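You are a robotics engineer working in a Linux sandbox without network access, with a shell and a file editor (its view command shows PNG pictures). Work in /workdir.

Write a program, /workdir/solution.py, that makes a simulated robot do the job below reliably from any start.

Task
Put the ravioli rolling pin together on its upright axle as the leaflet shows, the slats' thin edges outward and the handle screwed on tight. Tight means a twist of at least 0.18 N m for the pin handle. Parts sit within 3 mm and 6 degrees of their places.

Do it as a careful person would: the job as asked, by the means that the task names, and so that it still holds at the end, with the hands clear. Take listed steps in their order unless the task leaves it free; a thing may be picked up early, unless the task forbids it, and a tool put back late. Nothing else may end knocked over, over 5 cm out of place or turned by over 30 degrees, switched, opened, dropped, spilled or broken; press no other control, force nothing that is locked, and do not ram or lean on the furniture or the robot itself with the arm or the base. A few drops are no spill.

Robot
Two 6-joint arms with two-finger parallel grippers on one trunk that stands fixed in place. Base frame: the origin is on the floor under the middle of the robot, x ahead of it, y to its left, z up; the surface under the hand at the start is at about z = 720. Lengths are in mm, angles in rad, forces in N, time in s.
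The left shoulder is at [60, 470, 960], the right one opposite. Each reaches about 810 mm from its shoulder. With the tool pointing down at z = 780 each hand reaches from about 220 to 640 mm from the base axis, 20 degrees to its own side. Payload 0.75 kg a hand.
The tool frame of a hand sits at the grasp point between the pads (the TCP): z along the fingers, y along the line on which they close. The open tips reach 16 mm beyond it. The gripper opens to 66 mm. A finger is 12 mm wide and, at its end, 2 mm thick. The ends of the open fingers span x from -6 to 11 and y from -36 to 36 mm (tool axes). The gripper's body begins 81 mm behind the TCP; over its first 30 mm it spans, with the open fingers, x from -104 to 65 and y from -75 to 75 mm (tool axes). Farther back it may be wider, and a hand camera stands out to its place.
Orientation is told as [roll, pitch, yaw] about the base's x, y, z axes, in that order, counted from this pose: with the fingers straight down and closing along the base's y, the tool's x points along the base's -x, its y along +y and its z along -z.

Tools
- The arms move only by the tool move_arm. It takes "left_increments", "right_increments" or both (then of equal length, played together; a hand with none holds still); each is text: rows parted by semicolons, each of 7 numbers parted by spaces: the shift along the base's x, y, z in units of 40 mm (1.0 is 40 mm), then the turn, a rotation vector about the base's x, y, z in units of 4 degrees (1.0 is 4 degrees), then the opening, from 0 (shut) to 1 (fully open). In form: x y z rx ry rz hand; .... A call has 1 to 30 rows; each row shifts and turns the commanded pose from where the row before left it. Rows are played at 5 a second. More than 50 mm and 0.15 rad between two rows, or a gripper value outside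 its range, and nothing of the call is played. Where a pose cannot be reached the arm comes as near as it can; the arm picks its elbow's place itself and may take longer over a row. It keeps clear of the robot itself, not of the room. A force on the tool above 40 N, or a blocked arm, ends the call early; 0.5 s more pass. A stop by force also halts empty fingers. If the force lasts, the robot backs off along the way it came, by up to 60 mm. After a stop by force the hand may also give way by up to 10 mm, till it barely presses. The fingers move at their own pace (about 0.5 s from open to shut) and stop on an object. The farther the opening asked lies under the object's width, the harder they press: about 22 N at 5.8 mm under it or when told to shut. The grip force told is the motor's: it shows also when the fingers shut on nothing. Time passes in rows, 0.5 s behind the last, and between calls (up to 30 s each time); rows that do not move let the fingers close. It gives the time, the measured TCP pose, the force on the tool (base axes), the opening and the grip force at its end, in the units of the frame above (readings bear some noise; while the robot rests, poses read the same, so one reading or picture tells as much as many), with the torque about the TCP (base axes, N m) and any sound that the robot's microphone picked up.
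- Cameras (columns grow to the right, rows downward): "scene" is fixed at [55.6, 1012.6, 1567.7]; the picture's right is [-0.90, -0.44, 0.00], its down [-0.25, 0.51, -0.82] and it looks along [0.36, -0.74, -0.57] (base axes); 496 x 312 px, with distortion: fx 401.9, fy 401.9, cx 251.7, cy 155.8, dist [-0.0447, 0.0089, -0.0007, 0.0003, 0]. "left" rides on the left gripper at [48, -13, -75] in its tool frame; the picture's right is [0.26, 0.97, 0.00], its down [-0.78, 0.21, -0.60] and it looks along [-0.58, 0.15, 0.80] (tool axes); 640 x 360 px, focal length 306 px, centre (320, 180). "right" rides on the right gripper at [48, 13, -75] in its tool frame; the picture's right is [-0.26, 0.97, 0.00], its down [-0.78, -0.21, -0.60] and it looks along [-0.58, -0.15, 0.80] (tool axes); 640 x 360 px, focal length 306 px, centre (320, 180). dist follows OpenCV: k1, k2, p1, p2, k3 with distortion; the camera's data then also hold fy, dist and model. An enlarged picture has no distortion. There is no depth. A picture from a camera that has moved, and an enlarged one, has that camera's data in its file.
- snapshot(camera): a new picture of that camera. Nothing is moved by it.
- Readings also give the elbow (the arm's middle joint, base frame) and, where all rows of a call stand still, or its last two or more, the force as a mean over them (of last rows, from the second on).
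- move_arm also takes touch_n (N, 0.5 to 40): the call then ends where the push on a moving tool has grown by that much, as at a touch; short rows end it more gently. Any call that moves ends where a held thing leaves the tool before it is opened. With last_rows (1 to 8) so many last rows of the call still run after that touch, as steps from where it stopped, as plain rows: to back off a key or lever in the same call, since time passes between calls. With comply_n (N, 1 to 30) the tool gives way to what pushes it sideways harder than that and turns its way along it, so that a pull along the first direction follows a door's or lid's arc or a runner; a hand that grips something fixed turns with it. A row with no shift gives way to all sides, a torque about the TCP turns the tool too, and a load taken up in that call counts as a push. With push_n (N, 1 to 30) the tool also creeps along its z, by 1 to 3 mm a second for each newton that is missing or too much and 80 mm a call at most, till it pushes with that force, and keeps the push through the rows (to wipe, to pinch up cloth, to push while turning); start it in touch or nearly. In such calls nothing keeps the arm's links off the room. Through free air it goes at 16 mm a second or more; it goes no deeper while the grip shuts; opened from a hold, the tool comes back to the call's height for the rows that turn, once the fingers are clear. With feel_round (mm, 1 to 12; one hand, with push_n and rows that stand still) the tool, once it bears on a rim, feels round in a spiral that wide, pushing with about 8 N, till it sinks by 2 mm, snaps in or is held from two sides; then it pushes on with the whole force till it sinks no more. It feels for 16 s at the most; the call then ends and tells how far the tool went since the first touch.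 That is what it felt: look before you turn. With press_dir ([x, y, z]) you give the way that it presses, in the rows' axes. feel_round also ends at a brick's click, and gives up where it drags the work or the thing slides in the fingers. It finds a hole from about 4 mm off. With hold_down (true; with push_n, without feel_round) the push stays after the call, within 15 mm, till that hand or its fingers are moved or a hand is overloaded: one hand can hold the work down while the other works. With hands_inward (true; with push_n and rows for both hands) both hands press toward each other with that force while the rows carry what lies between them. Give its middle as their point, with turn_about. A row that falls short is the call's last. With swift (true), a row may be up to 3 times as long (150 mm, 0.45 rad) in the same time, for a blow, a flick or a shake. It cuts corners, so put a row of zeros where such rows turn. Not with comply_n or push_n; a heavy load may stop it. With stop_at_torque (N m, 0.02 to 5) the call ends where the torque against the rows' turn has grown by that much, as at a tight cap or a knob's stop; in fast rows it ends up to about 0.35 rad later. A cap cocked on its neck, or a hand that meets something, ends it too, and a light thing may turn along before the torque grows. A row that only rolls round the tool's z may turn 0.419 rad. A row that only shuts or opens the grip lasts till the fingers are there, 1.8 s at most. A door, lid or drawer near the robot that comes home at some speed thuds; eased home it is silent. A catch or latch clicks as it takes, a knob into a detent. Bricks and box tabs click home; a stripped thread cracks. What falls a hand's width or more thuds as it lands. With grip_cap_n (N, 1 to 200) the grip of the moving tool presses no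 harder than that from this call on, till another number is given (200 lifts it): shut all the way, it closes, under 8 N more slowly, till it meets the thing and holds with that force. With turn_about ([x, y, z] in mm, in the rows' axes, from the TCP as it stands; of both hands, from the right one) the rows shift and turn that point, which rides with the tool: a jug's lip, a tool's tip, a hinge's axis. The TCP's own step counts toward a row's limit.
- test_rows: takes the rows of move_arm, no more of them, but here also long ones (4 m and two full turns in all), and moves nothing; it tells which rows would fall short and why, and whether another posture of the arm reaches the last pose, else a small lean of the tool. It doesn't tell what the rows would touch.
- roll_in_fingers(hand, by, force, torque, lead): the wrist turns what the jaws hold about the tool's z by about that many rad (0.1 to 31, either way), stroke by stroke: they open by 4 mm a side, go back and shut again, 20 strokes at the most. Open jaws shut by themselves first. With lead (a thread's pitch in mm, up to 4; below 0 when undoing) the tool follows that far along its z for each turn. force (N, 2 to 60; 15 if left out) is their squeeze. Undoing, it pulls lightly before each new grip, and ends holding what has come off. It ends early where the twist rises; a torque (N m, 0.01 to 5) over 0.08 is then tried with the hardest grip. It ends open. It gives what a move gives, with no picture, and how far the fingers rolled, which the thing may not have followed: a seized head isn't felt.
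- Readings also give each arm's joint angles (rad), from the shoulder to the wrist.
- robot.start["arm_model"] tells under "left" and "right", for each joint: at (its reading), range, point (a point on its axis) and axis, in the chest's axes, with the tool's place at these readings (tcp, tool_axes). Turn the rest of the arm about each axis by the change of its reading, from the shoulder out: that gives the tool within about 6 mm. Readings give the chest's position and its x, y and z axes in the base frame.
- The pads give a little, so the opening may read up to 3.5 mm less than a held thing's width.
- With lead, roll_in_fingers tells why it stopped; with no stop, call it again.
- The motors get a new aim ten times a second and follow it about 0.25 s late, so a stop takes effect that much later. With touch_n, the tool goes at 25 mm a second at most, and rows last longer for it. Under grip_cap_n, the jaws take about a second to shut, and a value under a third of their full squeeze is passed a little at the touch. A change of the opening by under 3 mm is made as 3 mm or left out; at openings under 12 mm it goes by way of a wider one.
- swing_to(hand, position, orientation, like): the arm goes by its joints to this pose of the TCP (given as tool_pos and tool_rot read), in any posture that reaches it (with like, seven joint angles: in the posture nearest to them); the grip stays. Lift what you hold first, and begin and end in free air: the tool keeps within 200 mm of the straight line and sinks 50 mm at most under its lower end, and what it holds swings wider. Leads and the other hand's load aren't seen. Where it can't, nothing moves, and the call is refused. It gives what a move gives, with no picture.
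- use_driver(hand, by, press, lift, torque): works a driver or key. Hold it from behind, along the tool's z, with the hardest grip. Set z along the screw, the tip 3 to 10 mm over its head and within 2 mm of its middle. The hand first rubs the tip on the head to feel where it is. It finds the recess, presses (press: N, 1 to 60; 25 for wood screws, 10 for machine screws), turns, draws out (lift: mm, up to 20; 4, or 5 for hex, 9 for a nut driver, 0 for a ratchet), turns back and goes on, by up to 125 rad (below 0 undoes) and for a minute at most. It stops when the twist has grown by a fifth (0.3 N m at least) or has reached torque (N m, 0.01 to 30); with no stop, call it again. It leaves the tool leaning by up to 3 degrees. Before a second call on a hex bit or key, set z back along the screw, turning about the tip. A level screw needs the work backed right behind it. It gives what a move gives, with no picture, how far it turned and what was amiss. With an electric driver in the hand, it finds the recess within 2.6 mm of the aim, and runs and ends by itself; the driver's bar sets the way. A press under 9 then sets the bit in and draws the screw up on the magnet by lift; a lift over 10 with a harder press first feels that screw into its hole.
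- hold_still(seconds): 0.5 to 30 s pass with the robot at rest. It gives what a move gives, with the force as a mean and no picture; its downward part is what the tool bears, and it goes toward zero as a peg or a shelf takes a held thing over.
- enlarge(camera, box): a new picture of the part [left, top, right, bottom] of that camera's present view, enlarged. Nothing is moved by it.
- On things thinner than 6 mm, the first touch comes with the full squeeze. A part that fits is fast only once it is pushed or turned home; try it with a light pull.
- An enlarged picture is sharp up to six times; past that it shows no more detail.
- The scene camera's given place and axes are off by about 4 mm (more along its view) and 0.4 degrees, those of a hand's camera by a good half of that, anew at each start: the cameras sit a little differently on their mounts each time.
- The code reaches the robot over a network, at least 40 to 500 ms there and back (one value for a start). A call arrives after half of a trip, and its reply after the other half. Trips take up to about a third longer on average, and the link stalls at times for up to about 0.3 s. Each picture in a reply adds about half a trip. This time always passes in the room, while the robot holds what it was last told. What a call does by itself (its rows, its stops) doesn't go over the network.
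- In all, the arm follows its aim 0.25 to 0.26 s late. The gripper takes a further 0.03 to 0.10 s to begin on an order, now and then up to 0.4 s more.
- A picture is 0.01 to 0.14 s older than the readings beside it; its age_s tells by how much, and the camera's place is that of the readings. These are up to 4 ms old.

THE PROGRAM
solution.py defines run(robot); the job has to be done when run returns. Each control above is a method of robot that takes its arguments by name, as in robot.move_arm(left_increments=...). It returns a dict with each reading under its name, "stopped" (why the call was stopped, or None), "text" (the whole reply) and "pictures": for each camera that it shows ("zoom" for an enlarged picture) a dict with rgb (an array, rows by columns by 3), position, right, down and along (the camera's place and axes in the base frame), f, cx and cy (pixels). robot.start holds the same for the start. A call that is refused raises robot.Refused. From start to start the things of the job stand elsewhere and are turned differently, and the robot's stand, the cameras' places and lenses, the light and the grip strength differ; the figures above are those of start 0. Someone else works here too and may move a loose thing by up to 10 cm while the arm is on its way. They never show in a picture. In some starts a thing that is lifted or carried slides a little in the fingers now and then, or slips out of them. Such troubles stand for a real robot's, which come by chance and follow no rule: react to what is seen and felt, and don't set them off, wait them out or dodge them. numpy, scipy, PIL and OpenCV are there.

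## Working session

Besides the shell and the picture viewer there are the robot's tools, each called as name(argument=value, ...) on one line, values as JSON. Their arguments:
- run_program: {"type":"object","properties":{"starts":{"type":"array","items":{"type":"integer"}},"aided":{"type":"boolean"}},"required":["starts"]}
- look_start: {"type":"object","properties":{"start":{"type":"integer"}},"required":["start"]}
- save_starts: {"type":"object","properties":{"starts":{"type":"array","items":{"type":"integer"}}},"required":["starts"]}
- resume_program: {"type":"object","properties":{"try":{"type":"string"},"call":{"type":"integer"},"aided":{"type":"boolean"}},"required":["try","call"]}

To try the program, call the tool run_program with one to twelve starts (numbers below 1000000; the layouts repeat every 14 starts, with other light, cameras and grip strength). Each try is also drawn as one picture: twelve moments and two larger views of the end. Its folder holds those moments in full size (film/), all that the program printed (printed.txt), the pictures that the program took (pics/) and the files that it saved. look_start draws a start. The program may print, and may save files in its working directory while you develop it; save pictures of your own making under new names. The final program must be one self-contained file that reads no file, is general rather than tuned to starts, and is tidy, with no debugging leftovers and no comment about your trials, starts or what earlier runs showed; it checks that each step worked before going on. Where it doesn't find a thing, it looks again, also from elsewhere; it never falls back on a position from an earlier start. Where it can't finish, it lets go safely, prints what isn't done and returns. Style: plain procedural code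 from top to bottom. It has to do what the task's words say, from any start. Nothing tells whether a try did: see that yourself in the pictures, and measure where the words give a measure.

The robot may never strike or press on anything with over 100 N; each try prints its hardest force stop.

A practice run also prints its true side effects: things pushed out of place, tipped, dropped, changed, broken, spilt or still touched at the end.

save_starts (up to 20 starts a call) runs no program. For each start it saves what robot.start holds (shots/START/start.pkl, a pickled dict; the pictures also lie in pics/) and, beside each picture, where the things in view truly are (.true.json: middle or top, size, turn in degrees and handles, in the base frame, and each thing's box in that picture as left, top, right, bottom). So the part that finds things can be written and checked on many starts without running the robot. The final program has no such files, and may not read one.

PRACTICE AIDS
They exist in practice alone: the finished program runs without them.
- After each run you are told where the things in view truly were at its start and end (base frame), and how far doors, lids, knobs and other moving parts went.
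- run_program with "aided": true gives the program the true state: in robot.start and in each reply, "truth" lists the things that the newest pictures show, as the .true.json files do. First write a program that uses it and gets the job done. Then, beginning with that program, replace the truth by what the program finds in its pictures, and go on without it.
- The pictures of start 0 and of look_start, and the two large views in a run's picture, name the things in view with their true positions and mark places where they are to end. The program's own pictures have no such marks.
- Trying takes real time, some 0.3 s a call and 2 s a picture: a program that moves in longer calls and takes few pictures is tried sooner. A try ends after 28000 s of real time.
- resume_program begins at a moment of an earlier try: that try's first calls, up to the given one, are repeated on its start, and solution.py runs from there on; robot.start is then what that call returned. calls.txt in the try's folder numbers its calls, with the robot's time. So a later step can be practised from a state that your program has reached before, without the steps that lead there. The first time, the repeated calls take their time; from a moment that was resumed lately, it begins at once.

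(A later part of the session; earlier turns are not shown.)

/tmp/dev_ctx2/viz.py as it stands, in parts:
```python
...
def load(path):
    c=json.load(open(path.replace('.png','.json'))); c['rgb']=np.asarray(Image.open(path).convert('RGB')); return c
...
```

```bash
cd /workdir; for s in 1 2 3 4 8 9 12; do echo "== $s"; grep -A1 'twists\|handle lift' runs/027_start$s/say.txt | grep -v 'obs\|settle\|^--' | cut -c1-260 | sed 's/dis\[.*//' ; done; grep 'stroke' runs/027_start2/say.txt | cut -c1-120 | head -60
```

```text
== 1
[906 1501s] twists 27.53 [ 6. 12.  2. 10. 11. 10.  8. 12.  8. 13. 10.  8. 16. 14. 12. 10. 10. 13. 11.  8.  8. 15. 13. 24. 42. 47. 55. 52.]
[917 1515s] handle lift [True, True] 0.43 
[921 1522s] cpu 76.98
== 2
[1049 1821s] twists 26.83 [ 7.  4.  5.  5.  0.  6.  6.  4.  7.  5.  2.  3.  4.  3.  1. -2. -1.  2. -0.  1. -5.  1. -1.  8. 17. 18. 17.  7. 13. 18. 15.  9.  7. -0.  2.  5.  2.  4.]
[1059 1834s] handle lift [True, True] 0.47 
[1059 1834s] TROUBLE the handle does not get down and tight
[1096 1919s] twists 1.49 [32. 27. 33. 31.]
[1107 1933s] handle lift [True, True] 0.97 
[1111 1940s] cpu 92.68
== 3
[912 1484s] twists 26.21 [ 8.  5.  8.  9. 10.  7.  6. 11.  7.  5.  5.  9.  5.  9.  8. 12. 10. 12. 10.  8. 11.  9. 15. 25. 25. 28. 30.]
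[923 1498s] handle lift [True, True] 1.28 
[927 1505s] cpu 86.20
== 4
[879 1528s] twists 26.82 [10.  6.  9.  9. 11. 11.  8.  8.  7.  8.  5. 12.  9. 10.  9.  8.  7.  9.  8. 12.  9.  8. 11. 20. 20. 28. 23.]
[889 1543s] handle lift [True, True] 0.96 
[893 1550s] cpu 76.64
== 8
[942 1509s] twists 25.22 [ 8.  4.  4.  6.  4.  6.  8.  6.  4.  5.  3.  5.  3.  5.  4.  9.  1.  5.  5.  9.  5. 10.  7. 19. 31. 29.]
[954 1524s] handle lift [True, True] 0.77 
[958 1531s] cpu 81.69
== 9
[987 1563s] twists 25.95 [ 9.  9. 10.  8.  9.  9. 11.  7.  8. 11. 11. 12.  6.  8.  6. 11. 13.  7.  8.  7. 11. 11.  9. 28. 35. 41.]
[998 1577s] handle lift [True, True] 0.61 
[1002 1584s] cpu 82.80
== 12
[976 1529s] twists 2.56 [19. 16. 18. 24.]
[987 1542s] handle lift [True, True] 1.18 
[993 1552s] cpu 91.71
[1010 1550s] stroke 52 52.40 0.21 0.01 [3.3 1.5 2.5]
[1011 1556s] stroke 52 52.40 0.18 -0.03 [3.1 1.7 1.6]
[1012 1563s] stroke 0 24.60 0.23 -0.13 [ 1.   1.9 -0.9]
[1013 1570s] stroke 0 24.60 0.18 -0.11 [0.8 1.7 0.2]
[1014 1577s] stroke 0 24.40 0.21 -0.11 [1.  1.9 0.4]
[1015 1584s] stroke 0 24.60 0.18 -0.12 [0.2 1.4 0.3]
[1016 1591s] stroke 0 24.40 0.20 -0.01 [0.6 2.1 0.9]
[1017 1598s] stroke 0 24.40 0.20 -0.13 [0.3 1.6 1.2]
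[1018 1605s] stroke 0 24.40 0.22 -0.10 [0.  1.1 1.4]
[1019 1612s] stroke 0 24.40 0.20 -0.08 [-1.1  1.3  1.5]
[1020 1619s] stroke 0 24.60 0.23 -0.10 [-0.4  0.8  1.3]
[1021 1626s] stroke 0 24.40 0.20 -0.11 [-1.5  1.   1.4]
[1022 1632s] stroke 0 24.60 0.16 -0.08 [-1.5  1.2  1.9]
[1023 1639s] stroke 0 24.40 0.20 -0.07 [-1.7  1.3  2.2]
[1024 1646s] stroke 0 24.60 0.18 -0.11 [-2.4  1.3  2.9]
[1025 1653s] stroke 0 24.40 0.19 -0.09 [-1.2  2.   2.7]
[1026 1660s] stroke 0 24.60 0.12 -0.10 [-1.9  1.9  2.5]
[1027 1667s] stroke 0 24.40 0.19 0.02 [-2.6  1.7  2.1]
[1028 1674s] stroke 0 24.60 0.20 0.01 [-2.3  1.7  2.8]
[1029 1681s] stroke 0 24.40 0.16 -0.07 [-2.6  2.   3.1]
[1030 1688s] stroke 0 24.60 0.14 -0.06 [-3.   1.4  3.1]
[1031 1695s] stroke 0 24.40 0.18 -0.05 [-3.7  2.3  4.2]
[1032 1702s] stroke 0 24.20 0.16 0.05 [-3.7  1.7  3.9]
[1033 1709s] stroke 0 24.40 0.12 -0.10 [-4.5  1.6  3.8]
[1034 1716s] stroke 0 24.40 0.14 -0.04 [-3.6  1.8  4.2]
[1035 1723s] stroke 0 24.40 0.21 -0.16 [-4.8  1.4  4.5]
[1036 1730s] stroke 0 24.60 0.31 -0.23 [-5.3  2.1  4.7]
[1037 1737s] stroke 0 24.90 0.31 -0.25 [-5.5  2.1  4.2]
[1038 1744s] stroke 0 24.90 0.31 -0.23 [-5.4  2.1  4.4]
[1039 1751s] stroke 0 24.20 0.17 -0.17 [-6.8  1.8  6.7]
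[1040 1758s] stroke 0 24.20 0.28 -0.18 [-6.6  1.9  5.9]
[1041 1765s] stroke 0 24.20 0.30 -0.27 [-6.9  1.7  6.3]
[1042 1772s] stroke 0 24.40 0.29 -0.21 [-6.9  1.7  6.3]
[1043 1779s] stroke 0 24.00 0.21 -0.17 [-7.7  1.9  7.2]
[1044 1786s] stroke 0 24.00 0.19 -0.16 [-7.3  1.8  7.3]
[1045 1793s] stroke 0 19.60 0.14 -0.05 [-13.2  -5.4  12.2]
[1046 1800s] stroke 0 19.60 0.13 -0.11 [-13.5  -5.1  12. ]
[1047 1807s] stroke 0 19.10 0.12 -0.19 [-14.8  -5.8  12.9]
[1048 1814s] stroke 0 19.10 0.15 -0.11 [-14.9  -5.9  13.6]
[1049 1821s] stroke 0 19.40 0.14 -0.15 [-14.9  -5.7  13.3]
[1091 1885s] stroke 52 51.90 0.09 0.00 [4.  0.2 2.1]
[1092 1892s] stroke 52 51.90 0.10 0.04 [4.2 1.9 2.2]
[1093 1898s] stroke 0 24.40 0.44 -0.28 [ 2.   1.  -0.3]
[1094 1905s] stroke 0 24.40 0.36 -0.26 [2.4 0.7 0.7]
[1095 1912s] stroke 0 24.40 0.40 -0.33 [ 1.4  0.8 -0.1]
[1096 1919s] stroke 0 24.40 0.37 -0.32 [2.3 0.7 0.6]
```

```bash
cd /workdir; python3 - <<'E'
import pickle,collections
for S in range(1,13):
    log=pickle.load(open('runs/027_start%d/log.pkl'%S,'rb'))
    keys=collections.Counter(k for _,_,_,r in log for k in r if not k.startswith(('left_','right_','chest')))
    print(S,dict(keys))
    for n,name,k,r in log:
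        for key in r:
            if 'sound' in key or 'heard' in key: print('   ',n,key,r[key])
E
grep -h TEXT runs/027_start*/say.txt | sed 's/^\[[^]]*\] //' | cut -c1-120 | sed 's/[0-9]\+/N/g' | sort | uniq -c | sort -rn | head -20
```

```text
1 {'stopped': 921, 'taken': 69, 'truth': 921, 't': 755, '1.98 times; it has an f, cx and cy of its own': 2, "left joints allow a turn about the tool's z of": 514, '1.88 times; it has an f, cx and cy of its own': 6, '1.64 times; it has an f, cx and cy of its own': 6, '1.77 times; it has an f, cx and cy of its own': 7, '2.05 times; it has an f, cx and cy of its own': 1, '1.78 times; it has an f, cx and cy of its own': 7, '1.89 times; it has an f, cx and cy of its own': 1, '1.66 times; it has an f, cx and cy of its own': 3, '2.22 times; it has an f, cx and cy of its own': 1, '2.03 times; it has an f, cx and cy of its own': 1, '1.80 times; it has an f, cx and cy of its own': 2, '2.37 times; it has an f, cx and cy of its own': 1, "right joints allow a turn about the tool's z of": 40, '1.65 times; it has an f, cx and cy of its own': 2, '1.76 times; it has an f, cx and cy of its own': 6, '1.87 times; it has an f, cx and cy of its own': 2, '2.02 times; it has an f, cx and cy of its own': 1, '5.98 times; it has an f, cx and cy of its own': 4, '1.83 times; it has an f, cx and cy of its own': 1, '1.86 times; it has an f, cx and cy of its own': 3, '1.67 times; it has an f, cx and cy of its own': 2, '1.82 times; it has an f, cx and cy of its own': 2, '2.30 times; it has an f, cx and cy of its own': 1, '1.81 times; it has an f, cx and cy of its own': 1, '1.63 times; it has an f, cx and cy of its own': 2, '2.04 times; it has an f, cx and cy of its own': 1, '3.53 times; it has an f, cx and cy of its own': 1, '2.17 times; it has an f, cx and cy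 of its own': 4, '2.20 times; it has an f, cx and cy of its own': 2, '2.21 times; it has an f, cx and cy of its own': 1, '2.31 times; it has an f, cx and cy of its own': 1, '3.60 times; it has an f, cx and cy of its own': 1, '2.19 times; it has an f, cx and cy of its own': 2, '2.32 times; it has an f, cx and cy of its own': 1, '1.85 times; it has an f, cx and cy of its own': 2, '3.64 times; it has an f, cx and cy of its own': 1, '2.14 times; it has an f, cx and cy of its own': 1, '2.29 times; it has an f, cx and cy of its own': 1, '3.67 times; it has an f, cx and cy of its own': 1, '2.24 times; it has an f, cx and cy of its own': 1, '2.25 times; it has an f, cx and cy of its own': 1, '1.62 times; it has an f, cx and cy of its own': 1, '2.00 times; it has an f, cx and cy of its own': 1, '1.84 times; it has an f, cx and cy of its own': 1, '1.27 times; it has an f, cx and cy of its own': 2, '2.48 times; it has an f, cx and cy of its own': 2, '2.51 times; it has an f, cx and cy of its own': 1, '2.59 times; it has an f, cx and cy of its own': 1, '2.45 times; it has an f, cx and cy of its own': 1}
2 {'stopped': 1109, 'taken': 73, 'truth': 1109, 't': 914, '1.99 times; it has an f, cx and cy of its own': 1, '2.00 times; it has an f, cx and cy of its own': 1, "left joints allow a turn about the tool's z of": 596, '1.85 times; it has an f, cx and cy of its own': 1, '1.60 times; it has an f, cx and cy of its own': 5, '1.75 times; it has an f, cx and cy of its own': 6, '1.95 times; it has an f, cx and cy of its own': 1, '1.74 times; it has an f, cx and cy of its own': 1, '1.73 times; it has an f, cx and cy of its own': 7, '1.84 times; it has an f, cx and cy of its own': 3, '1.76 times; it has an f, cx and cy of its own': 3, '2.26 times; it has an f, cx and cy of its own': 1, '1.83 times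; it has an f, cx and cy of its own': 2, '1.61 times; it has an f, cx and cy of its own': 6, '1.89 times; it has an f, cx and cy of its own': 1, '2.32 times; it has an f, cx and cy of its own': 2, '1.82 times; it has an f, cx and cy of its own': 3, '2.02 times; it has an f, cx and cy of its own': 1, '2.15 times; it has an f, cx and cy of its own': 2, "right joints allow a turn about the tool's z of": 36, '1.87 times; it has an f, cx and cy of its own': 1, '1.64 times; it has an f, cx and cy of its own': 1, '1.72 times; it has an f, cx and cy of its own': 4, '1.86 times; it has an f, cx and cy of its own': 1, '5.98 times; it has an f, cx and cy of its own': 3, '6.00 times; it has an f, cx and cy of its own': 1, '1.78 times; it has an f, cx and cy of its own': 1, '3.58 times; it has an f, cx and cy of its own': 2, '2.45 times; it has an f, cx and cy of its own': 3, '2.17 times; it has an f, cx and cy of its own': 8, '2.18 times; it has an f, cx and cy of its own': 9, '2.39 times; it has an f, cx and cy of its own': 1, '3.60 times; it has an f, cx and cy of its own': 3, '2.19 times; it has an f, cx and cy of its own': 4, '2.20 times; it has an f, cx and cy of its own': 5, '2.16 times; it has an f, cx and cy of its own': 1, '2.21 times; it has an f, cx and cy of its own': 3, '2.28 times; it has an f, cx and cy of its own': 1, '2.22 times; it has an f, cx and cy of its own': 1, '1.00 times; it has an f, cx and cy of its own': 2, '1.81 times; it has an f, cx and cy of its own': 1, '1.58 times; it has an f, cx and cy of its own': 2, '2.25 times; it has an f, cx and cy of its own': 1, '2.29 times; it has an f, cx and cy of its own': 2, '1.63 times; it has an f, cx and cy of its own': 1, '1.79 times; it has an f, cx and cy of its own': 1, '2.24 times; it has an f, cx and cy of its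 own': 1, '2.34 times; it has an f, cx and cy of its own': 1, '1.69 times; it has an f, cx and cy of its own': 1, '3.53 times; it has an f, cx and cy of its own': 1, '1.93 times; it has an f, cx and cy of its own': 1, '1.77 times; it has an f, cx and cy of its own': 1, '1.23 times; it has an f, cx and cy of its own': 1, '2.44 times; it has an f, cx and cy of its own': 1, '1.22 times; it has an f, cx and cy of its own': 1, '2.66 times; it has an f, cx and cy of its own': 1, '2.99 times; it has an f, cx and cy of its own': 1, 'left hand out of reach, approached as far as the arm can': 1, '2.55 times; it has an f, cx and cy of its own': 1}
3 {'stopped': 925, 'taken': 77, 'truth': 925, 't': 737, '1.98 times; it has an f, cx and cy of its own': 1, '1.97 times; it has an f, cx and cy of its own': 1, "left joints allow a turn about the tool's z of": 438, '1.93 times; it has an f, cx and cy of its own': 2, '1.71 times; it has an f, cx and cy of its own': 1, '1.82 times; it has an f, cx and cy of its own': 8, '2.08 times; it has an f, cx and cy of its own': 2, '1.81 times; it has an f, cx and cy of its own': 2, '1.70 times; it has an f, cx and cy of its own': 5, '1.86 times; it has an f, cx and cy of its own': 6, '2.34 times; it has an f, cx and cy of its own': 3, '1.85 times; it has an f, cx and cy of its own': 1, "right joints allow a turn about the tool's z of": 53, '1.78 times; it has an f, cx and cy of its own': 1, '1.57 times; it has an f, cx and cy of its own': 1, '1.67 times; it has an f, cx and cy of its own': 6, '1.92 times; it has an f, cx and cy of its own': 3, '2.06 times; it has an f, cx and cy of its own': 1, '1.94 times; it has an f, cx and cy of its own': 1, '1.68 times; it has an f, cx and cy of its own': 4, '2.35 times; it has an f, cx and cy of its own': 1, '1.75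 times; it has an f, cx and cy of its own': 1, '1.55 times; it has an f, cx and cy of its own': 2, '1.90 times; it has an f, cx and cy of its own': 4, '2.16 times; it has an f, cx and cy of its own': 2, '1.83 times; it has an f, cx and cy of its own': 2, '1.91 times; it has an f, cx and cy of its own': 1, '2.42 times; it has an f, cx and cy of its own': 1, '1.77 times; it has an f, cx and cy of its own': 1, '1.66 times; it has an f, cx and cy of its own': 4, '2.07 times; it has an f, cx and cy of its own': 1, '5.98 times; it has an f, cx and cy of its own': 7, '6.00 times; it has an f, cx and cy of its own': 5, '1.87 times; it has an f, cx and cy of its own': 1, '3.53 times; it has an f, cx and cy of its own': 1, '2.18 times; it has an f, cx and cy of its own': 1, '2.20 times; it has an f, cx and cy of its own': 2, '2.36 times; it has an f, cx and cy of its own': 1, '1.88 times; it has an f, cx and cy of its own': 1, '3.64 times; it has an f, cx and cy of its own': 1, '2.28 times; it has an f, cx and cy of its own': 1, '2.19 times; it has an f, cx and cy of its own': 1, '2.40 times; it has an f, cx and cy of its own': 1, '1.89 times; it has an f, cx and cy of its own': 1, '3.67 times; it has an f, cx and cy of its own': 1, '2.17 times; it has an f, cx and cy of its own': 1, '2.23 times; it has an f, cx and cy of its own': 1, '3.60 times; it has an f, cx and cy of its own': 1, '1.69 times; it has an f, cx and cy of its own': 1, '1.29 times; it has an f, cx and cy of its own': 2, '2.22 times; it has an f, cx and cy of its own': 1, '2.24 times; it has an f, cx and cy of its own': 2, '1.30 times; it has an f, cx and cy of its own': 3, '1.32 times; it has an f, cx and cy of its own': 1, '2.26 times; it has an f, cx and cy of its own': 1, '2.63 times; it has an f, cx and cy of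 its own': 1, '2.83 times; it has an f, cx and cy of its own': 1, '2.52 times; it has an f, cx and cy of its own': 1}
4 {'stopped': 891, 'taken': 69, 'truth': 891, 't': 729, '1.97 times; it has an f, cx and cy of its own': 1, '1.98 times; it has an f, cx and cy of its own': 2, "left joints allow a turn about the tool's z of": 461, '1.76 times; it has an f, cx and cy of its own': 2, '1.54 times; it has an f, cx and cy of its own': 5, '1.67 times; it has an f, cx and cy of its own': 4, '1.99 times; it has an f, cx and cy of its own': 1, '1.78 times; it has an f, cx and cy of its own': 2, '1.55 times; it has an f, cx and cy of its own': 3, '1.68 times; it has an f, cx and cy of its own': 3, '2.18 times; it has an f, cx and cy of its own': 2, '1.79 times; it has an f, cx and cy of its own': 2, '1.56 times; it has an f, cx and cy of its own': 1, '1.96 times; it has an f, cx and cy of its own': 1, '1.65 times; it has an f, cx and cy of its own': 6, '1.75 times; it has an f, cx and cy of its own': 2, '2.21 times; it has an f, cx and cy of its own': 2, "right joints allow a turn about the tool's z of": 41, '1.87 times; it has an f, cx and cy of its own': 1, '1.66 times; it has an f, cx and cy of its own': 2, '1.77 times; it has an f, cx and cy of its own': 5, '1.53 times; it has an f, cx and cy of its own': 4, '1.64 times; it has an f, cx and cy of its own': 2, '1.90 times; it has an f, cx and cy of its own': 1, '1.69 times; it has an f, cx and cy of its own': 2, '2.26 times; it has an f, cx and cy of its own': 1, '1.89 times; it has an f, cx and cy of its own': 1, '5.98 times; it has an f, cx and cy of its own': 2, '5.90 times; it has an f, cx and cy of its own': 1, '6.00 times; it has an f, cx and cy of its own': 1, '1.71 times; it has an f, cx and cy of its own': 3, '3.43 times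; it has an f, cx and cy of its own': 1, '2.15 times; it has an f, cx and cy of its own': 2, '2.16 times; it has an f, cx and cy of its own': 1, '2.31 times; it has an f, cx and cy of its own': 1, '1.72 times; it has an f, cx and cy of its own': 1, '3.56 times; it has an f, cx and cy of its own': 3, '2.17 times; it has an f, cx and cy of its own': 4, '2.19 times; it has an f, cx and cy of its own': 1, '1.73 times; it has an f, cx and cy of its own': 1, '2.20 times; it has an f, cx and cy of its own': 1, '2.30 times; it has an f, cx and cy of its own': 1, '1.19 times; it has an f, cx and cy of its own': 1, '2.38 times; it has an f, cx and cy of its own': 1, '3.14 times; it has an f, cx and cy of its own': 1, '2.77 times; it has an f, cx and cy of its own': 1, '2.40 times; it has an f, cx and cy of its own': 1, '3.32 times; it has an f, cx and cy of its own': 1, '3.33 times; it has an f, cx and cy of its own': 1, '2.57 times; it has an f, cx and cy of its own': 1, '2.32 times; it has an f, cx and cy of its own': 1, '3.21 times; it has an f, cx and cy of its own': 1, '2.48 times; it has an f, cx and cy of its own': 1}
5 {'stopped': 704, 'taken': 65, 'truth': 704, 't': 545, '1.98 times; it has an f, cx and cy of its own': 2, '1.99 times; it has an f, cx and cy of its own': 1, '1.97 times; it has an f, cx and cy of its own': 1, "left joints allow a turn about the tool's z of": 308, '1.90 times; it has an f, cx and cy of its own': 1, '1.68 times; it has an f, cx and cy of its own': 1, '1.78 times; it has an f, cx and cy of its own': 4, '2.03 times; it has an f, cx and cy of its own': 3, '1.88 times; it has an f, cx and cy of its own': 3, '1.67 times; it has an f, cx and cy of its own': 1, '1.81 times; it has an f, cx and cy of its own': 2, '2.17 times; it has an f, cx and cy of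 its own': 5, '1.80 times; it has an f, cx and cy of its own': 6, '1.87 times; it has an f, cx and cy of its own': 3, '1.64 times; it has an f, cx and cy of its own': 5, '1.79 times; it has an f, cx and cy of its own': 2, '1.77 times; it has an f, cx and cy of its own': 3, "right joints allow a turn about the tool's z of": 34, '1.83 times; it has an f, cx and cy of its own': 3, '1.61 times; it has an f, cx and cy of its own': 1, '1.75 times; it has an f, cx and cy of its own': 3, '1.86 times; it has an f, cx and cy of its own': 1, '2.02 times; it has an f, cx and cy of its own': 1, '1.76 times; it has an f, cx and cy of its own': 1, '2.36 times; it has an f, cx and cy of its own': 1, '1.62 times; it has an f, cx and cy of its own': 1, '1.74 times; it has an f, cx and cy of its own': 1, '1.65 times; it has an f, cx and cy of its own': 3, '5.93 times; it has an f, cx and cy of its own': 1, '5.98 times; it has an f, cx and cy of its own': 3, '1.84 times; it has an f, cx and cy of its own': 1, '3.50 times; it has an f, cx and cy of its own': 1, '2.38 times; it has an f, cx and cy of its own': 1, '3.62 times; it has an f, cx and cy of its own': 1, '2.18 times; it has an f, cx and cy of its own': 4, '2.21 times; it has an f, cx and cy of its own': 2, '2.23 times; it has an f, cx and cy of its own': 1, '2.22 times; it has an f, cx and cy of its own': 1, '2.20 times; it has an f, cx and cy of its own': 3, '2.15 times; it has an f, cx and cy of its own': 3, '2.16 times; it has an f, cx and cy of its own': 1, '3.05 times; it has an f, cx and cy of its own': 1, '2.24 times; it has an f, cx and cy of its own': 1, '1.00 times; it has an f, cx and cy of its own': 5, '3.02 times; it has an f, cx and cy of its own': 2, 'stops so far': 27, 'stopped in row 10 (left hand)': 1, '3.60 times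; it has an f, cx and cy of its own': 1, '1.24 times; it has an f, cx and cy of its own': 2}
6 {'stopped': 895, 'taken': 180, 'truth': 895, 't': 648, '1.97 times; it has an f, cx and cy of its own': 1, '2.01 times; it has an f, cx and cy of its own': 1, '1.98 times; it has an f, cx and cy of its own': 1, '1.99 times; it has an f, cx and cy of its own': 2, "left joints allow a turn about the tool's z of": 230, '1.91 times; it has an f, cx and cy of its own': 1, '1.69 times; it has an f, cx and cy of its own': 1, '1.79 times; it has an f, cx and cy of its own': 6, '2.08 times; it has an f, cx and cy of its own': 1, '1.89 times; it has an f, cx and cy of its own': 1, '1.66 times; it has an f, cx and cy of its own': 3, '1.83 times; it has an f, cx and cy of its own': 2, '2.16 times; it has an f, cx and cy of its own': 1, '1.81 times; it has an f, cx and cy of its own': 3, "right joints allow a turn about the tool's z of": 28, '1.84 times; it has an f, cx and cy of its own': 2, '1.63 times; it has an f, cx and cy of its own': 1, '1.74 times; it has an f, cx and cy of its own': 2, '1.88 times; it has an f, cx and cy of its own': 5, '1.68 times; it has an f, cx and cy of its own': 2, '1.80 times; it has an f, cx and cy of its own': 2, '1.78 times; it has an f, cx and cy of its own': 2, '1.67 times; it has an f, cx and cy of its own': 2, '1.82 times; it has an f, cx and cy of its own': 2, '2.31 times; it has an f, cx and cy of its own': 1, '5.98 times; it has an f, cx and cy of its own': 2, '6.00 times; it has an f, cx and cy of its own': 2, '1.64 times; it has an f, cx and cy of its own': 2, '1.76 times; it has an f, cx and cy of its own': 2, '2.04 times; it has an f, cx and cy of its own': 1, '1.86 times; it has an f, cx and cy of its own': 1, '2.30 times; it has an f, cx and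 cy of its own': 1, '1.90 times; it has an f, cx and cy of its own': 1, '2.07 times; it has an f, cx and cy of its own': 1, '1.87 times; it has an f, cx and cy of its own': 1, '3.52 times; it has an f, cx and cy of its own': 1, 'heard': 2, '2.17 times; it has an f, cx and cy of its own': 2, '3.62 times; it has an f, cx and cy of its own': 1, '2.13 times; it has an f, cx and cy of its own': 3, '2.14 times; it has an f, cx and cy of its own': 1}
< truncated lines 7-10 >
...z of": 61, '1.84 times; it has an f, cx and cy of its own': 2, '1.62 times; it has an f, cx and cy of its own': 3, '1.73 times; it has an f, cx and cy of its own': 2, "left joints allow a turn about the tool's z of": 461, '1.88 times; it has an f, cx and cy of its own': 3, '1.67 times; it has an f, cx and cy of its own': 3, '1.78 times; it has an f, cx and cy of its own': 5, '2.06 times; it has an f, cx and cy of its own': 2, '1.79 times; it has an f, cx and cy of its own': 4, '1.89 times; it has an f, cx and cy of its own': 3, '1.68 times; it has an f, cx and cy of its own': 4, '1.82 times; it has an f, cx and cy of its own': 4, '2.22 times; it has an f, cx and cy of its own': 2, '1.81 times; it has an f, cx and cy of its own': 4, '1.87 times; it has an f, cx and cy of its own': 2, '1.61 times; it has an f, cx and cy of its own': 1, '1.75 times; it has an f, cx and cy of its own': 4, '1.80 times; it has an f, cx and cy of its own': 2, '1.92 times; it has an f, cx and cy of its own': 1, '2.35 times; it has an f, cx and cy of its own': 1, '1.83 times; it has an f, cx and cy of its own': 3, '1.64 times; it has an f, cx and cy of its own': 2, '1.72 times; it has an f, cx and cy of its own': 2, '1.65 times; it has an f, cx and cy of its own': 3, '1.90 times; it has an f, cx and cy of its own': 1, '2.43 times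; it has an f, cx and cy of its own': 1, '1.74 times; it has an f, cx and cy of its own': 1, '1.66 times; it has an f, cx and cy of its own': 3, '2.04 times; it has an f, cx and cy of its own': 2, '5.98 times; it has an f, cx and cy of its own': 3, '6.00 times; it has an f, cx and cy of its own': 1, '1.85 times; it has an f, cx and cy of its own': 1, '3.56 times; it has an f, cx and cy of its own': 1, '2.20 times; it has an f, cx and cy of its own': 2, '2.18 times; it has an f, cx and cy of its own': 5, '2.39 times; it has an f, cx and cy of its own': 1, '1.86 times; it has an f, cx and cy of its own': 2, '3.53 times; it has an f, cx and cy of its own': 1, '2.17 times; it has an f, cx and cy of its own': 4, '2.21 times; it has an f, cx and cy of its own': 3, '2.16 times; it has an f, cx and cy of its own': 1, '2.23 times; it has an f, cx and cy of its own': 1, '2.42 times; it has an f, cx and cy of its own': 1, '3.66 times; it has an f, cx and cy of its own': 2, '2.19 times; it has an f, cx and cy of its own': 1, '2.31 times; it has an f, cx and cy of its own': 1, '2.15 times; it has an f, cx and cy of its own': 1, '2.30 times; it has an f, cx and cy of its own': 1, '1.76 times; it has an f, cx and cy of its own': 1, '1.27 times; it has an f, cx and cy of its own': 2, '2.47 times; it has an f, cx and cy of its own': 1, '2.49 times; it has an f, cx and cy of its own': 1, '3.13 times; it has an f, cx and cy of its own': 1, '3.74 times; it has an f, cx and cy of its own': 1, '2.46 times; it has an f, cx and cy of its own': 1}
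9 {'stopped': 1000, 'taken': 74, 'truth': 1000, 't': 819, '1.95 times; it has an f, cx and cy of its own': 1, '1.98 times; it has an f, cx and cy of its own': 1, "left joints allow a turn about the tool's z of": 521, '1.90 times; it has an f, cx and cy of its own': 6, '1.69 times; it has an f, cx and cy of its own': 2, '1.80 times; it has an f, cx and cy of its own': 9, '2.06 times; it has an f, cx and cy of its own': 3, '1.89 times; it has an f, cx and cy of its own': 1, '1.83 times; it has an f, cx and cy of its own': 3, '2.35 times; it has an f, cx and cy of its own': 1, '1.82 times; it has an f, cx and cy of its own': 3, "right joints allow a turn about the tool's z of": 57, '1.88 times; it has an f, cx and cy of its own': 5, '1.67 times; it has an f, cx and cy of its own': 9, '1.76 times; it has an f, cx and cy of its own': 1, '1.77 times; it has an f, cx and cy of its own': 2, '1.79 times; it has an f, cx and cy of its own': 4, '1.68 times; it has an f, cx and cy of its own': 2, '2.42 times; it has an f, cx and cy of its own': 1, '1.78 times; it has an f, cx and cy of its own': 1, '2.04 times; it has an f, cx and cy of its own': 1, '1.66 times; it has an f, cx and cy of its own': 1, '1.84 times; it has an f, cx and cy of its own': 1, '2.34 times; it has an f, cx and cy of its own': 2, '1.65 times; it has an f, cx and cy of its own': 2, '6.00 times; it has an f, cx and cy of its own': 2, '5.98 times; it has an f, cx and cy of its own': 2, '1.54 times; it has an f, cx and cy of its own': 1, '1.62 times; it has an f, cx and cy of its own': 1, '1.87 times; it has an f, cx and cy of its own': 1, '3.66 times; it has an f, cx and cy of its own': 1, '2.14 times; it has an f, cx and cy of its own': 1, '2.18 times; it has an f, cx and cy of its own': 6, '2.20 times; it has an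 f, cx and cy of its own': 3, '1.58 times; it has an f, cx and cy of its own': 1, '1.86 times; it has an f, cx and cy of its own': 2, '3.74 times; it has an f, cx and cy of its own': 1, '2.17 times; it has an f, cx and cy of its own': 4, '2.28 times; it has an f, cx and cy of its own': 1, '2.32 times; it has an f, cx and cy of its own': 2, '1.56 times; it has an f, cx and cy of its own': 1, '1.61 times; it has an f, cx and cy of its own': 1, '3.75 times; it has an f, cx and cy of its own': 1, '2.16 times; it has an f, cx and cy of its own': 1, '2.29 times; it has an f, cx and cy of its own': 1, '1.64 times; it has an f, cx and cy of its own': 1, '3.67 times; it has an f, cx and cy of its own': 1, '2.21 times; it has an f, cx and cy of its own': 2, '2.05 times; it has an f, cx and cy of its own': 1, '1.85 times; it has an f, cx and cy of its own': 1, '1.29 times; it has an f, cx and cy of its own': 1, '2.50 times; it has an f, cx and cy of its own': 1, '3.25 times; it has an f, cx and cy of its own': 1, '2.98 times; it has an f, cx and cy of its own': 1, '2.49 times; it has an f, cx and cy of its own': 1}
10 {'stopped': 1101, 'taken': 222, 'truth': 1101, 't': 801, '1.99 times; it has an f, cx and cy of its own': 1, '1.97 times; it has an f, cx and cy of its own': 1, "left joints allow a turn about the tool's z of": 314, '1.83 times; it has an f, cx and cy of its own': 4, '1.63 times; it has an f, cx and cy of its own': 1, '1.72 times; it has an f, cx and cy of its own': 1, 'heard': 2, 'stopped (left hand)': 2, '1.84 times; it has an f, cx and cy of its own': 6, '1.65 times; it has an f, cx and cy of its own': 1, '1.74 times; it has an f, cx and cy of its own': 2, '1.89 times; it has an f, cx and cy of its own': 1, '1.60 times; it has an f, cx and cy of its own': 2, '1.75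 times; it has an f, cx and cy of its own': 5, '2.14 times; it has an f, cx and cy of its own': 1, '1.61 times; it has an f, cx and cy of its own': 4, '2.04 times; it has an f, cx and cy of its own': 1, '1.62 times; it has an f, cx and cy of its own': 4, '1.76 times; it has an f, cx and cy of its own': 3, '2.37 times; it has an f, cx and cy of its own': 1, "right joints allow a turn about the tool's z of": 29, '1.93 times; it has an f, cx and cy of its own': 1, '1.71 times; it has an f, cx and cy of its own': 3, '1.82 times; it has an f, cx and cy of its own': 2, '1.73 times; it has an f, cx and cy of its own': 4, '2.02 times; it has an f, cx and cy of its own': 1, '1.85 times; it has an f, cx and cy of its own': 1, '1.77 times; it has an f, cx and cy of its own': 2, '2.34 times; it has an f, cx and cy of its own': 1, '1.94 times; it has an f, cx and cy of its own': 1, '6.00 times; it has an f, cx and cy of its own': 4, '5.98 times; it has an f, cx and cy of its own': 6, 'the left forearm leant on something, up to 6 N': 6, 'the left forearm leant on something, up to 5 N': 7, 'the left forearm leant on something, up to 7 N': 5, 'the left forearm leant on something, up to 8 N': 3, '1.92 times; it has an f, cx and cy of its own': 1, '1.59 times; it has an f, cx and cy of its own': 1, '3.50 times; it has an f, cx and cy of its own': 1, '2.17 times; it has an f, cx and cy of its own': 1, '2.28 times; it has an f, cx and cy of its own': 1, '2.32 times; it has an f, cx and cy of its own': 1, '1.80 times; it has an f, cx and cy of its own': 1, '3.62 times; it has an f, cx and cy of its own': 1, '2.18 times; it has an f, cx and cy of its own': 2, '2.20 times; it has an f, cx and cy of its own': 1, '2.24 times; it has an f, cx and cy of its own': 2}
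    61 heard thud
    401 heard thud
11 {'stopped': 779, 'taken': 62, 'truth': 779, 't': 628, '1.98 times; it has an f, cx and cy of its own': 1, '1.99 times; it has an f, cx and cy of its own': 1, "left joints allow a turn about the tool's z of": 415, '1.90 times; it has an f, cx and cy of its own': 4, '1.69 times; it has an f, cx and cy of its own': 5, '1.84 times; it has an f, cx and cy of its own': 3, '2.08 times; it has an f, cx and cy of its own': 1, '1.83 times; it has an f, cx and cy of its own': 7, '1.91 times; it has an f, cx and cy of its own': 2, '2.37 times; it has an f, cx and cy of its own': 1, '1.93 times; it has an f, cx and cy of its own': 1, '1.71 times; it has an f, cx and cy of its own': 1, '1.82 times; it has an f, cx and cy of its own': 4, '2.11 times; it has an f, cx and cy of its own': 1, '1.67 times; it has an f, cx and cy of its own': 2, '2.46 times; it has an f, cx and cy of its own': 1, "right joints allow a turn about the tool's z of": 26, '1.81 times; it has an f, cx and cy of its own': 3, '1.62 times; it has an f, cx and cy of its own': 1, '1.72 times; it has an f, cx and cy of its own': 4, '1.92 times; it has an f, cx and cy of its own': 1, '2.05 times; it has an f, cx and cy of its own': 1, '6.00 times; it has an f, cx and cy of its own': 2, '5.98 times; it has an f, cx and cy of its own': 2, '1.68 times; it has an f, cx and cy of its own': 3, '1.65 times; it has an f, cx and cy of its own': 2, '1.78 times; it has an f, cx and cy of its own': 2, '2.18 times; it has an f, cx and cy of its own': 3, '1.79 times; it has an f, cx and cy of its own': 1, '1.61 times; it has an f, cx and cy of its own': 1, '1.74 times; it has an f, cx and cy of its own': 1, '1.96 times; it has an f, cx and cy of its own': 1, '1.88 times; it has an f, cx and cy of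 its own': 2, '3.71 times; it has an f, cx and cy of its own': 2, '3.72 times; it has an f, cx and cy of its own': 1, '1.10 times; it has an f, cx and cy of its own': 1, '1.09 times; it has an f, cx and cy of its own': 1, '1.87 times; it has an f, cx and cy of its own': 1, '3.67 times; it has an f, cx and cy of its own': 1, '2.17 times; it has an f, cx and cy of its own': 5, '2.21 times; it has an f, cx and cy of its own': 1, '2.38 times; it has an f, cx and cy of its own': 1, '2.16 times; it has an f, cx and cy of its own': 1, '2.15 times; it has an f, cx and cy of its own': 1, '2.19 times; it has an f, cx and cy of its own': 1, '2.23 times; it has an f, cx and cy of its own': 1, '2.35 times; it has an f, cx and cy of its own': 1, '3.70 times; it has an f, cx and cy of its own': 1, '2.20 times; it has an f, cx and cy of its own': 1, '2.33 times; it has an f, cx and cy of its own': 1, '3.56 times; it has an f, cx and cy of its own': 1, '2.14 times; it has an f, cx and cy of its own': 1}
12 {'stopped': 992, 'taken': 82, 'truth': 992, 't': 808, '1.97 times; it has an f, cx and cy of its own': 2, "left joints allow a turn about the tool's z of": 480, '1.86 times; it has an f, cx and cy of its own': 5, '1.65 times; it has an f, cx and cy of its own': 3, '1.77 times; it has an f, cx and cy of its own': 8, '2.09 times; it has an f, cx and cy of its own': 2, '1.64 times; it has an f, cx and cy of its own': 10, '1.79 times; it has an f, cx and cy of its own': 6, '2.30 times; it has an f, cx and cy of its own': 2, '1.78 times; it has an f, cx and cy of its own': 3, '2.08 times; it has an f, cx and cy of its own': 2, '1.66 times; it has an f, cx and cy of its own': 2, '1.80 times; it has an f, cx and cy of its own': 1, '2.26 times; it has an f, cx and cy of its own': 2, "right joints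 allow a turn about the tool's z of": 48, '1.87 times; it has an f, cx and cy of its own': 4, '1.63 times; it has an f, cx and cy of its own': 3, '1.75 times; it has an f, cx and cy of its own': 2, '1.73 times; it has an f, cx and cy of its own': 2, '1.89 times; it has an f, cx and cy of its own': 1, '1.76 times; it has an f, cx and cy of its own': 4, '5.98 times; it has an f, cx and cy of its own': 3, '6.00 times; it has an f, cx and cy of its own': 1, '1.84 times; it has an f, cx and cy of its own': 2, '1.71 times; it has an f, cx and cy of its own': 1, '1.61 times; it has an f, cx and cy of its own': 1, '1.74 times; it has an f, cx and cy of its own': 1, 'heard': 1, 'stopped (left hand)': 1, '1.85 times; it has an f, cx and cy of its own': 4, '3.53 times; it has an f, cx and cy of its own': 2, '2.19 times; it has an f, cx and cy of its own': 2, '2.17 times; it has an f, cx and cy of its own': 2, '2.34 times; it has an f, cx and cy of its own': 1, '3.56 times; it has an f, cx and cy of its own': 1, '2.18 times; it has an f, cx and cy of its own': 6, '1.83 times; it has an f, cx and cy of its own': 1, '2.29 times; it has an f, cx and cy of its own': 1, '3.64 times; it has an f, cx and cy of its own': 1, '2.22 times; it has an f, cx and cy of its own': 1, '2.25 times; it has an f, cx and cy of its own': 1, '2.01 times; it has an f, cx and cy of its own': 1, 'stopped in row 6 (left hand)': 1, '1.29 times; it has an f, cx and cy of its own': 1, '2.62 times; it has an f, cx and cy of its own': 1, '2.90 times; it has an f, cx and cy of its own': 1, '2.88 times; it has an f, cx and cy of its own': 1, 'stopped in row 21 (left hand)': 1, '2.48 times; it has an f, cx and cy of its own': 1}
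    416 heard thud
```

```bash
cd /workdir; for s in 1 3; do awk '/MARK part12/{f=1} f' runs/027_start$s/say.txt | grep -v '^ \[\|facing\|stroke' | cut -c1-170 | head -48; echo; done
```

```text
[794 1179s] MARK part12
[794 1179s] direct handle 3.38 [468.  297.6 733.3]
[803 1192s]   settle 33.96 -> 0.76 in 2
[804 1192s]   obs l handle loose True share 0.94 273 [-0.1 -0.1  0.5] [0.  0.2 0. ]
[805 1194s]   settle 14.70 -> 1.55 in 1
[806 1194s]   obs l handle loose True share 0.94 282 [0.2 0.  0. ] [ 0.1  0.2 -0. ]
[810 1200s]   settle 3.19 -> 0.97 in 4
[812 1203s] gap handle 24.10 33.10
[814 1206s]   obs l handle held True share 0.92 232 [-0.3  0.1  0.5] [ 0.8  0.2 -0.3]
[814 1206s] seat 2.25 0.00 [ 1.   0.7  1.3 -1.8  1.1 -1.1]
[820 1215s]   settle 2.24 -> 2.24 in 0
[820 1215s] TROUBLE at the axle the right camera can't get a view
[820 1215s] TROUBLE the right camera can't get a view
[823 1218s]   obs l handle held True share 0.95 230 [-0. -0.  0.] [-0.1 -0.  -0.1]
[823 1218s] seat 2.25 0.00 [ 1.   0.7  1.3 -1.8  1.1 -1.1]
[826 1222s]   settle 1.81 -> 1.81 in 0
[829 1225s]   obs r handle held True share 0.98 252 [-1.  -1.1 -0.5] [ 0.4 -0.7  0.1]
[829 1225s]   obs r collar placed True share 0.96 122 [ 0.3 -0.2 -0.2] [-0.4  0.3  0. ]
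[830 1227s]   settle 1.75 -> 0.68 in 1
[834 1231s]   obs r handle held True share 0.89 238 [-0.2 -1.1 -1.5] [-0.  -0.4 -0.1]
[834 1231s]   obs r collar placed True share 0.73 211 [-0.8 -0.  -0.7] [-0.3  0.4  0.1]
[839 1240s]   settle 1.39 -> 0.79 in 5
[840 1242s] dip 270 264 264.26 [ 0.1 -0.1 -0.3 -0.2 -0.2 -0.3] [2.0, -0.1, -1.1]
[844 1247s] dis[0,5,0] sle[-1,5,1] dis[-2,5,1] sle[-1,5,1] dis[-2,5,1] sle[-2,5,2] dis[-1,5,0] sla[-1,5,0] sla[0,5,0] sla[-1,5,1] sla[-2,5,1] col[-2,5,0] han[-2,5,1] axl[
[844 1247s] MARK part13
[853 1259s]   settle 35.82 -> 1.00 in 2
[857 1265s]   settle 35.49 -> 1.36 in 3
[859 1268s] gap pin 56.80 33.10
[874 1290s]   settle 34.70 -> 0.81 in 7
[876 1292s]   settle 33.93 -> 1.48 in 1
[906 1501s] twists 27.53 [ 6. 12.  2. 10. 11. 10.  8. 12.  8. 13. 10.  8. 16. 14. 12. 10. 10. 13. 11.  8.  8. 15. 13. 24. 42. 47. 55. 52.]
[917 1515s]   obs r collar placed True share 0.72 159 [-0.1  0.   0.1] [0.  0.  0.2]
[917 1515s]   obs r handle placed True share 0.87 274 [-0.5 -0.4 -0.3] [-0.   0.   0.1]
[917 1515s] handle lift [True, True] 0.43 dis[-1,5,0] sle[-1,5,1] dis[-1,5,0] sle[-1,5,0] dis[-1,5,0] sle[-1,6,1] dis[-1,5,0] sla[-1,5,0] sla[-1,5,0] sla[0,5,1] sla[-1,5,
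[921 1522s] cpu 76.98

[799 1174s] MARK part12
[799 1174s] direct handle 3.38 [617.4 352.6 733.8]
[809 1188s]   settle 32.39 -> 1.82 in 1
[810 1188s]   obs l handle loose True share 0.99 270 [-0.7  0.1 -0.1] [-0.  -0.1  0. ]
[811 1190s]   settle 14.14 -> 1.48 in 1
[812 1190s]   obs l handle loose True share 0.96 266 [ 0.1 -0.1 -0. ] [-0.1  0.  -0.1]
[813 1192s]   settle 1.55 -> 0.54 in 1
[815 1195s] gap handle 24.20 30.60
[817 1198s]   obs l handle held True share 0.96 222 [ 0.2 -0.2  1.3] [-0.1  0.2  0.8]
[817 1198s] seat 2.25 0.00 [ 1.   0.8  1.3 -2.3  1.3 -0.8]
[821 1204s] REFUSED swing_to it found no way there; nothing moved
[825 1209s]   settle 1.91 -> 1.91 in 0
[825 1209s] TROUBLE at the axle the right camera can't get a view
[825 1209s] TROUBLE the right camera can't get a view
[828 1212s]   obs l handle held False share 0.47 239 [ 0.3  0.1 -0.1] [ 0.6  0.  -0.8]
[828 1212s]   obs l handle held True share 0.97 235 [ 0.8  0.1 -3.6] [ 0.7 -0.6  0.7]
[828 1212s] seat 2.25 0.00 [ 1.   0.8  1.3 -2.3  1.2 -0.8]
[831 1216s]   settle 2.42 -> 2.42 in 0
[831 1216s] TROUBLE at the axle the right camera can't get a view
[831 1216s] TROUBLE the right camera can't get a view
[834 1220s]   obs l handle held True share 0.98 235 [ 0.1  0.  -0. ] [ 0.  -0.   0.5]
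[834 1220s] TROUBLE no free spot for the handle
[837 1223s]   obs l handle held True share 0.97 235 [ 0.1 -0.   0. ] [-0.  -0.   0.3]
[837 1223s] seat 2.25 0.00 [ 1.   0.8  1.3 -2.3  1.2 -0.8]
[840 1227s]   settle 1.96 -> 1.96 in 0
[840 1227s] TROUBLE at the axle the right camera can't get a view
[840 1227s] TROUBLE the right camera can't get a view
[843 1230s]   obs l handle held False share 0.40 237 [ 0.  -0.1 -0. ] [-0.3  0.1 -0. ]
[843 1230s]   obs l handle held True share 0.98 254 [ 0.1 -0.2 -7.1] [-0.4  0.1  1.2]
[843 1230s] TROUBLE no free spot for the handle
[846 1234s]   obs l handle held True share 0.99 234 [ 0.   0.  -0.1] [-0.   0.1 -0.1]
[846 1234s] seat 2.25 0.00 [ 1.   0.7  1.3 -2.3  1.2 -0.8]
[849 1238s]   settle 1.79 -> 1.79 in 0
[852 1241s]   obs r handle held True share 0.97 327 [0.9 0.7 3.9] [ 0.2 -0.9  0.5]
[852 1241s]   obs r collar placed True share 0.72 227 [-0.   0.   1.3] [-0.3  0.3 -0.2]
[853 1243s]   settle 2.74 -> 0.89 in 1
[855 1244s]   obs r handle held True share 0.91 254 [ 0.7 -1.2 -2. ] [-0.2  0.2 -0.3]
[855 1244s]   obs r collar placed True share 0.67 203 [ 0.5 -0.4 -0.5] [ 0.6  0.7 -0.1]
[856 1246s]   settle 1.50 -> 0.84 in 1
[857 1249s] dip 270 264 264.46 [-0.  -0.1 -0.5 -0.1  0.3  0.6] [4.7, -4.4, 0.3]
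[861 1254s] dis[5,3,-1] sle[5,2,2] dis[4,3,0] sle[4,2,0] dis[4,2,1] sle[5,3,0] dis[4,2,1] sla[5,3,0] sla[5,2,0] sla[4,1,0] sla[5,3,1] col[4,1,-1] han[4,2,0] axl[5,3,0] ho
[861 1254s] MARK part13
[868 1263s]   settle 36.41 -> 0.75 in 1
[870 1265s]   settle 34.71 -> 0.61 in 1
[872 1268s] gap pin 56.80 30.80
[881 1281s]   settle 38.74 -> 0.80 in 1
[883 1284s]   settle 34.40 -> 0.91 in 1
[912 1484s] twists 26.21 [ 8.  5.  8.  9. 10.  7.  6. 11.  7.  5.  5.  9.  5.  9.  8. 12. 10. 12. 10.  8. 11.  9. 15. 25. 25. 28. 30.]
```

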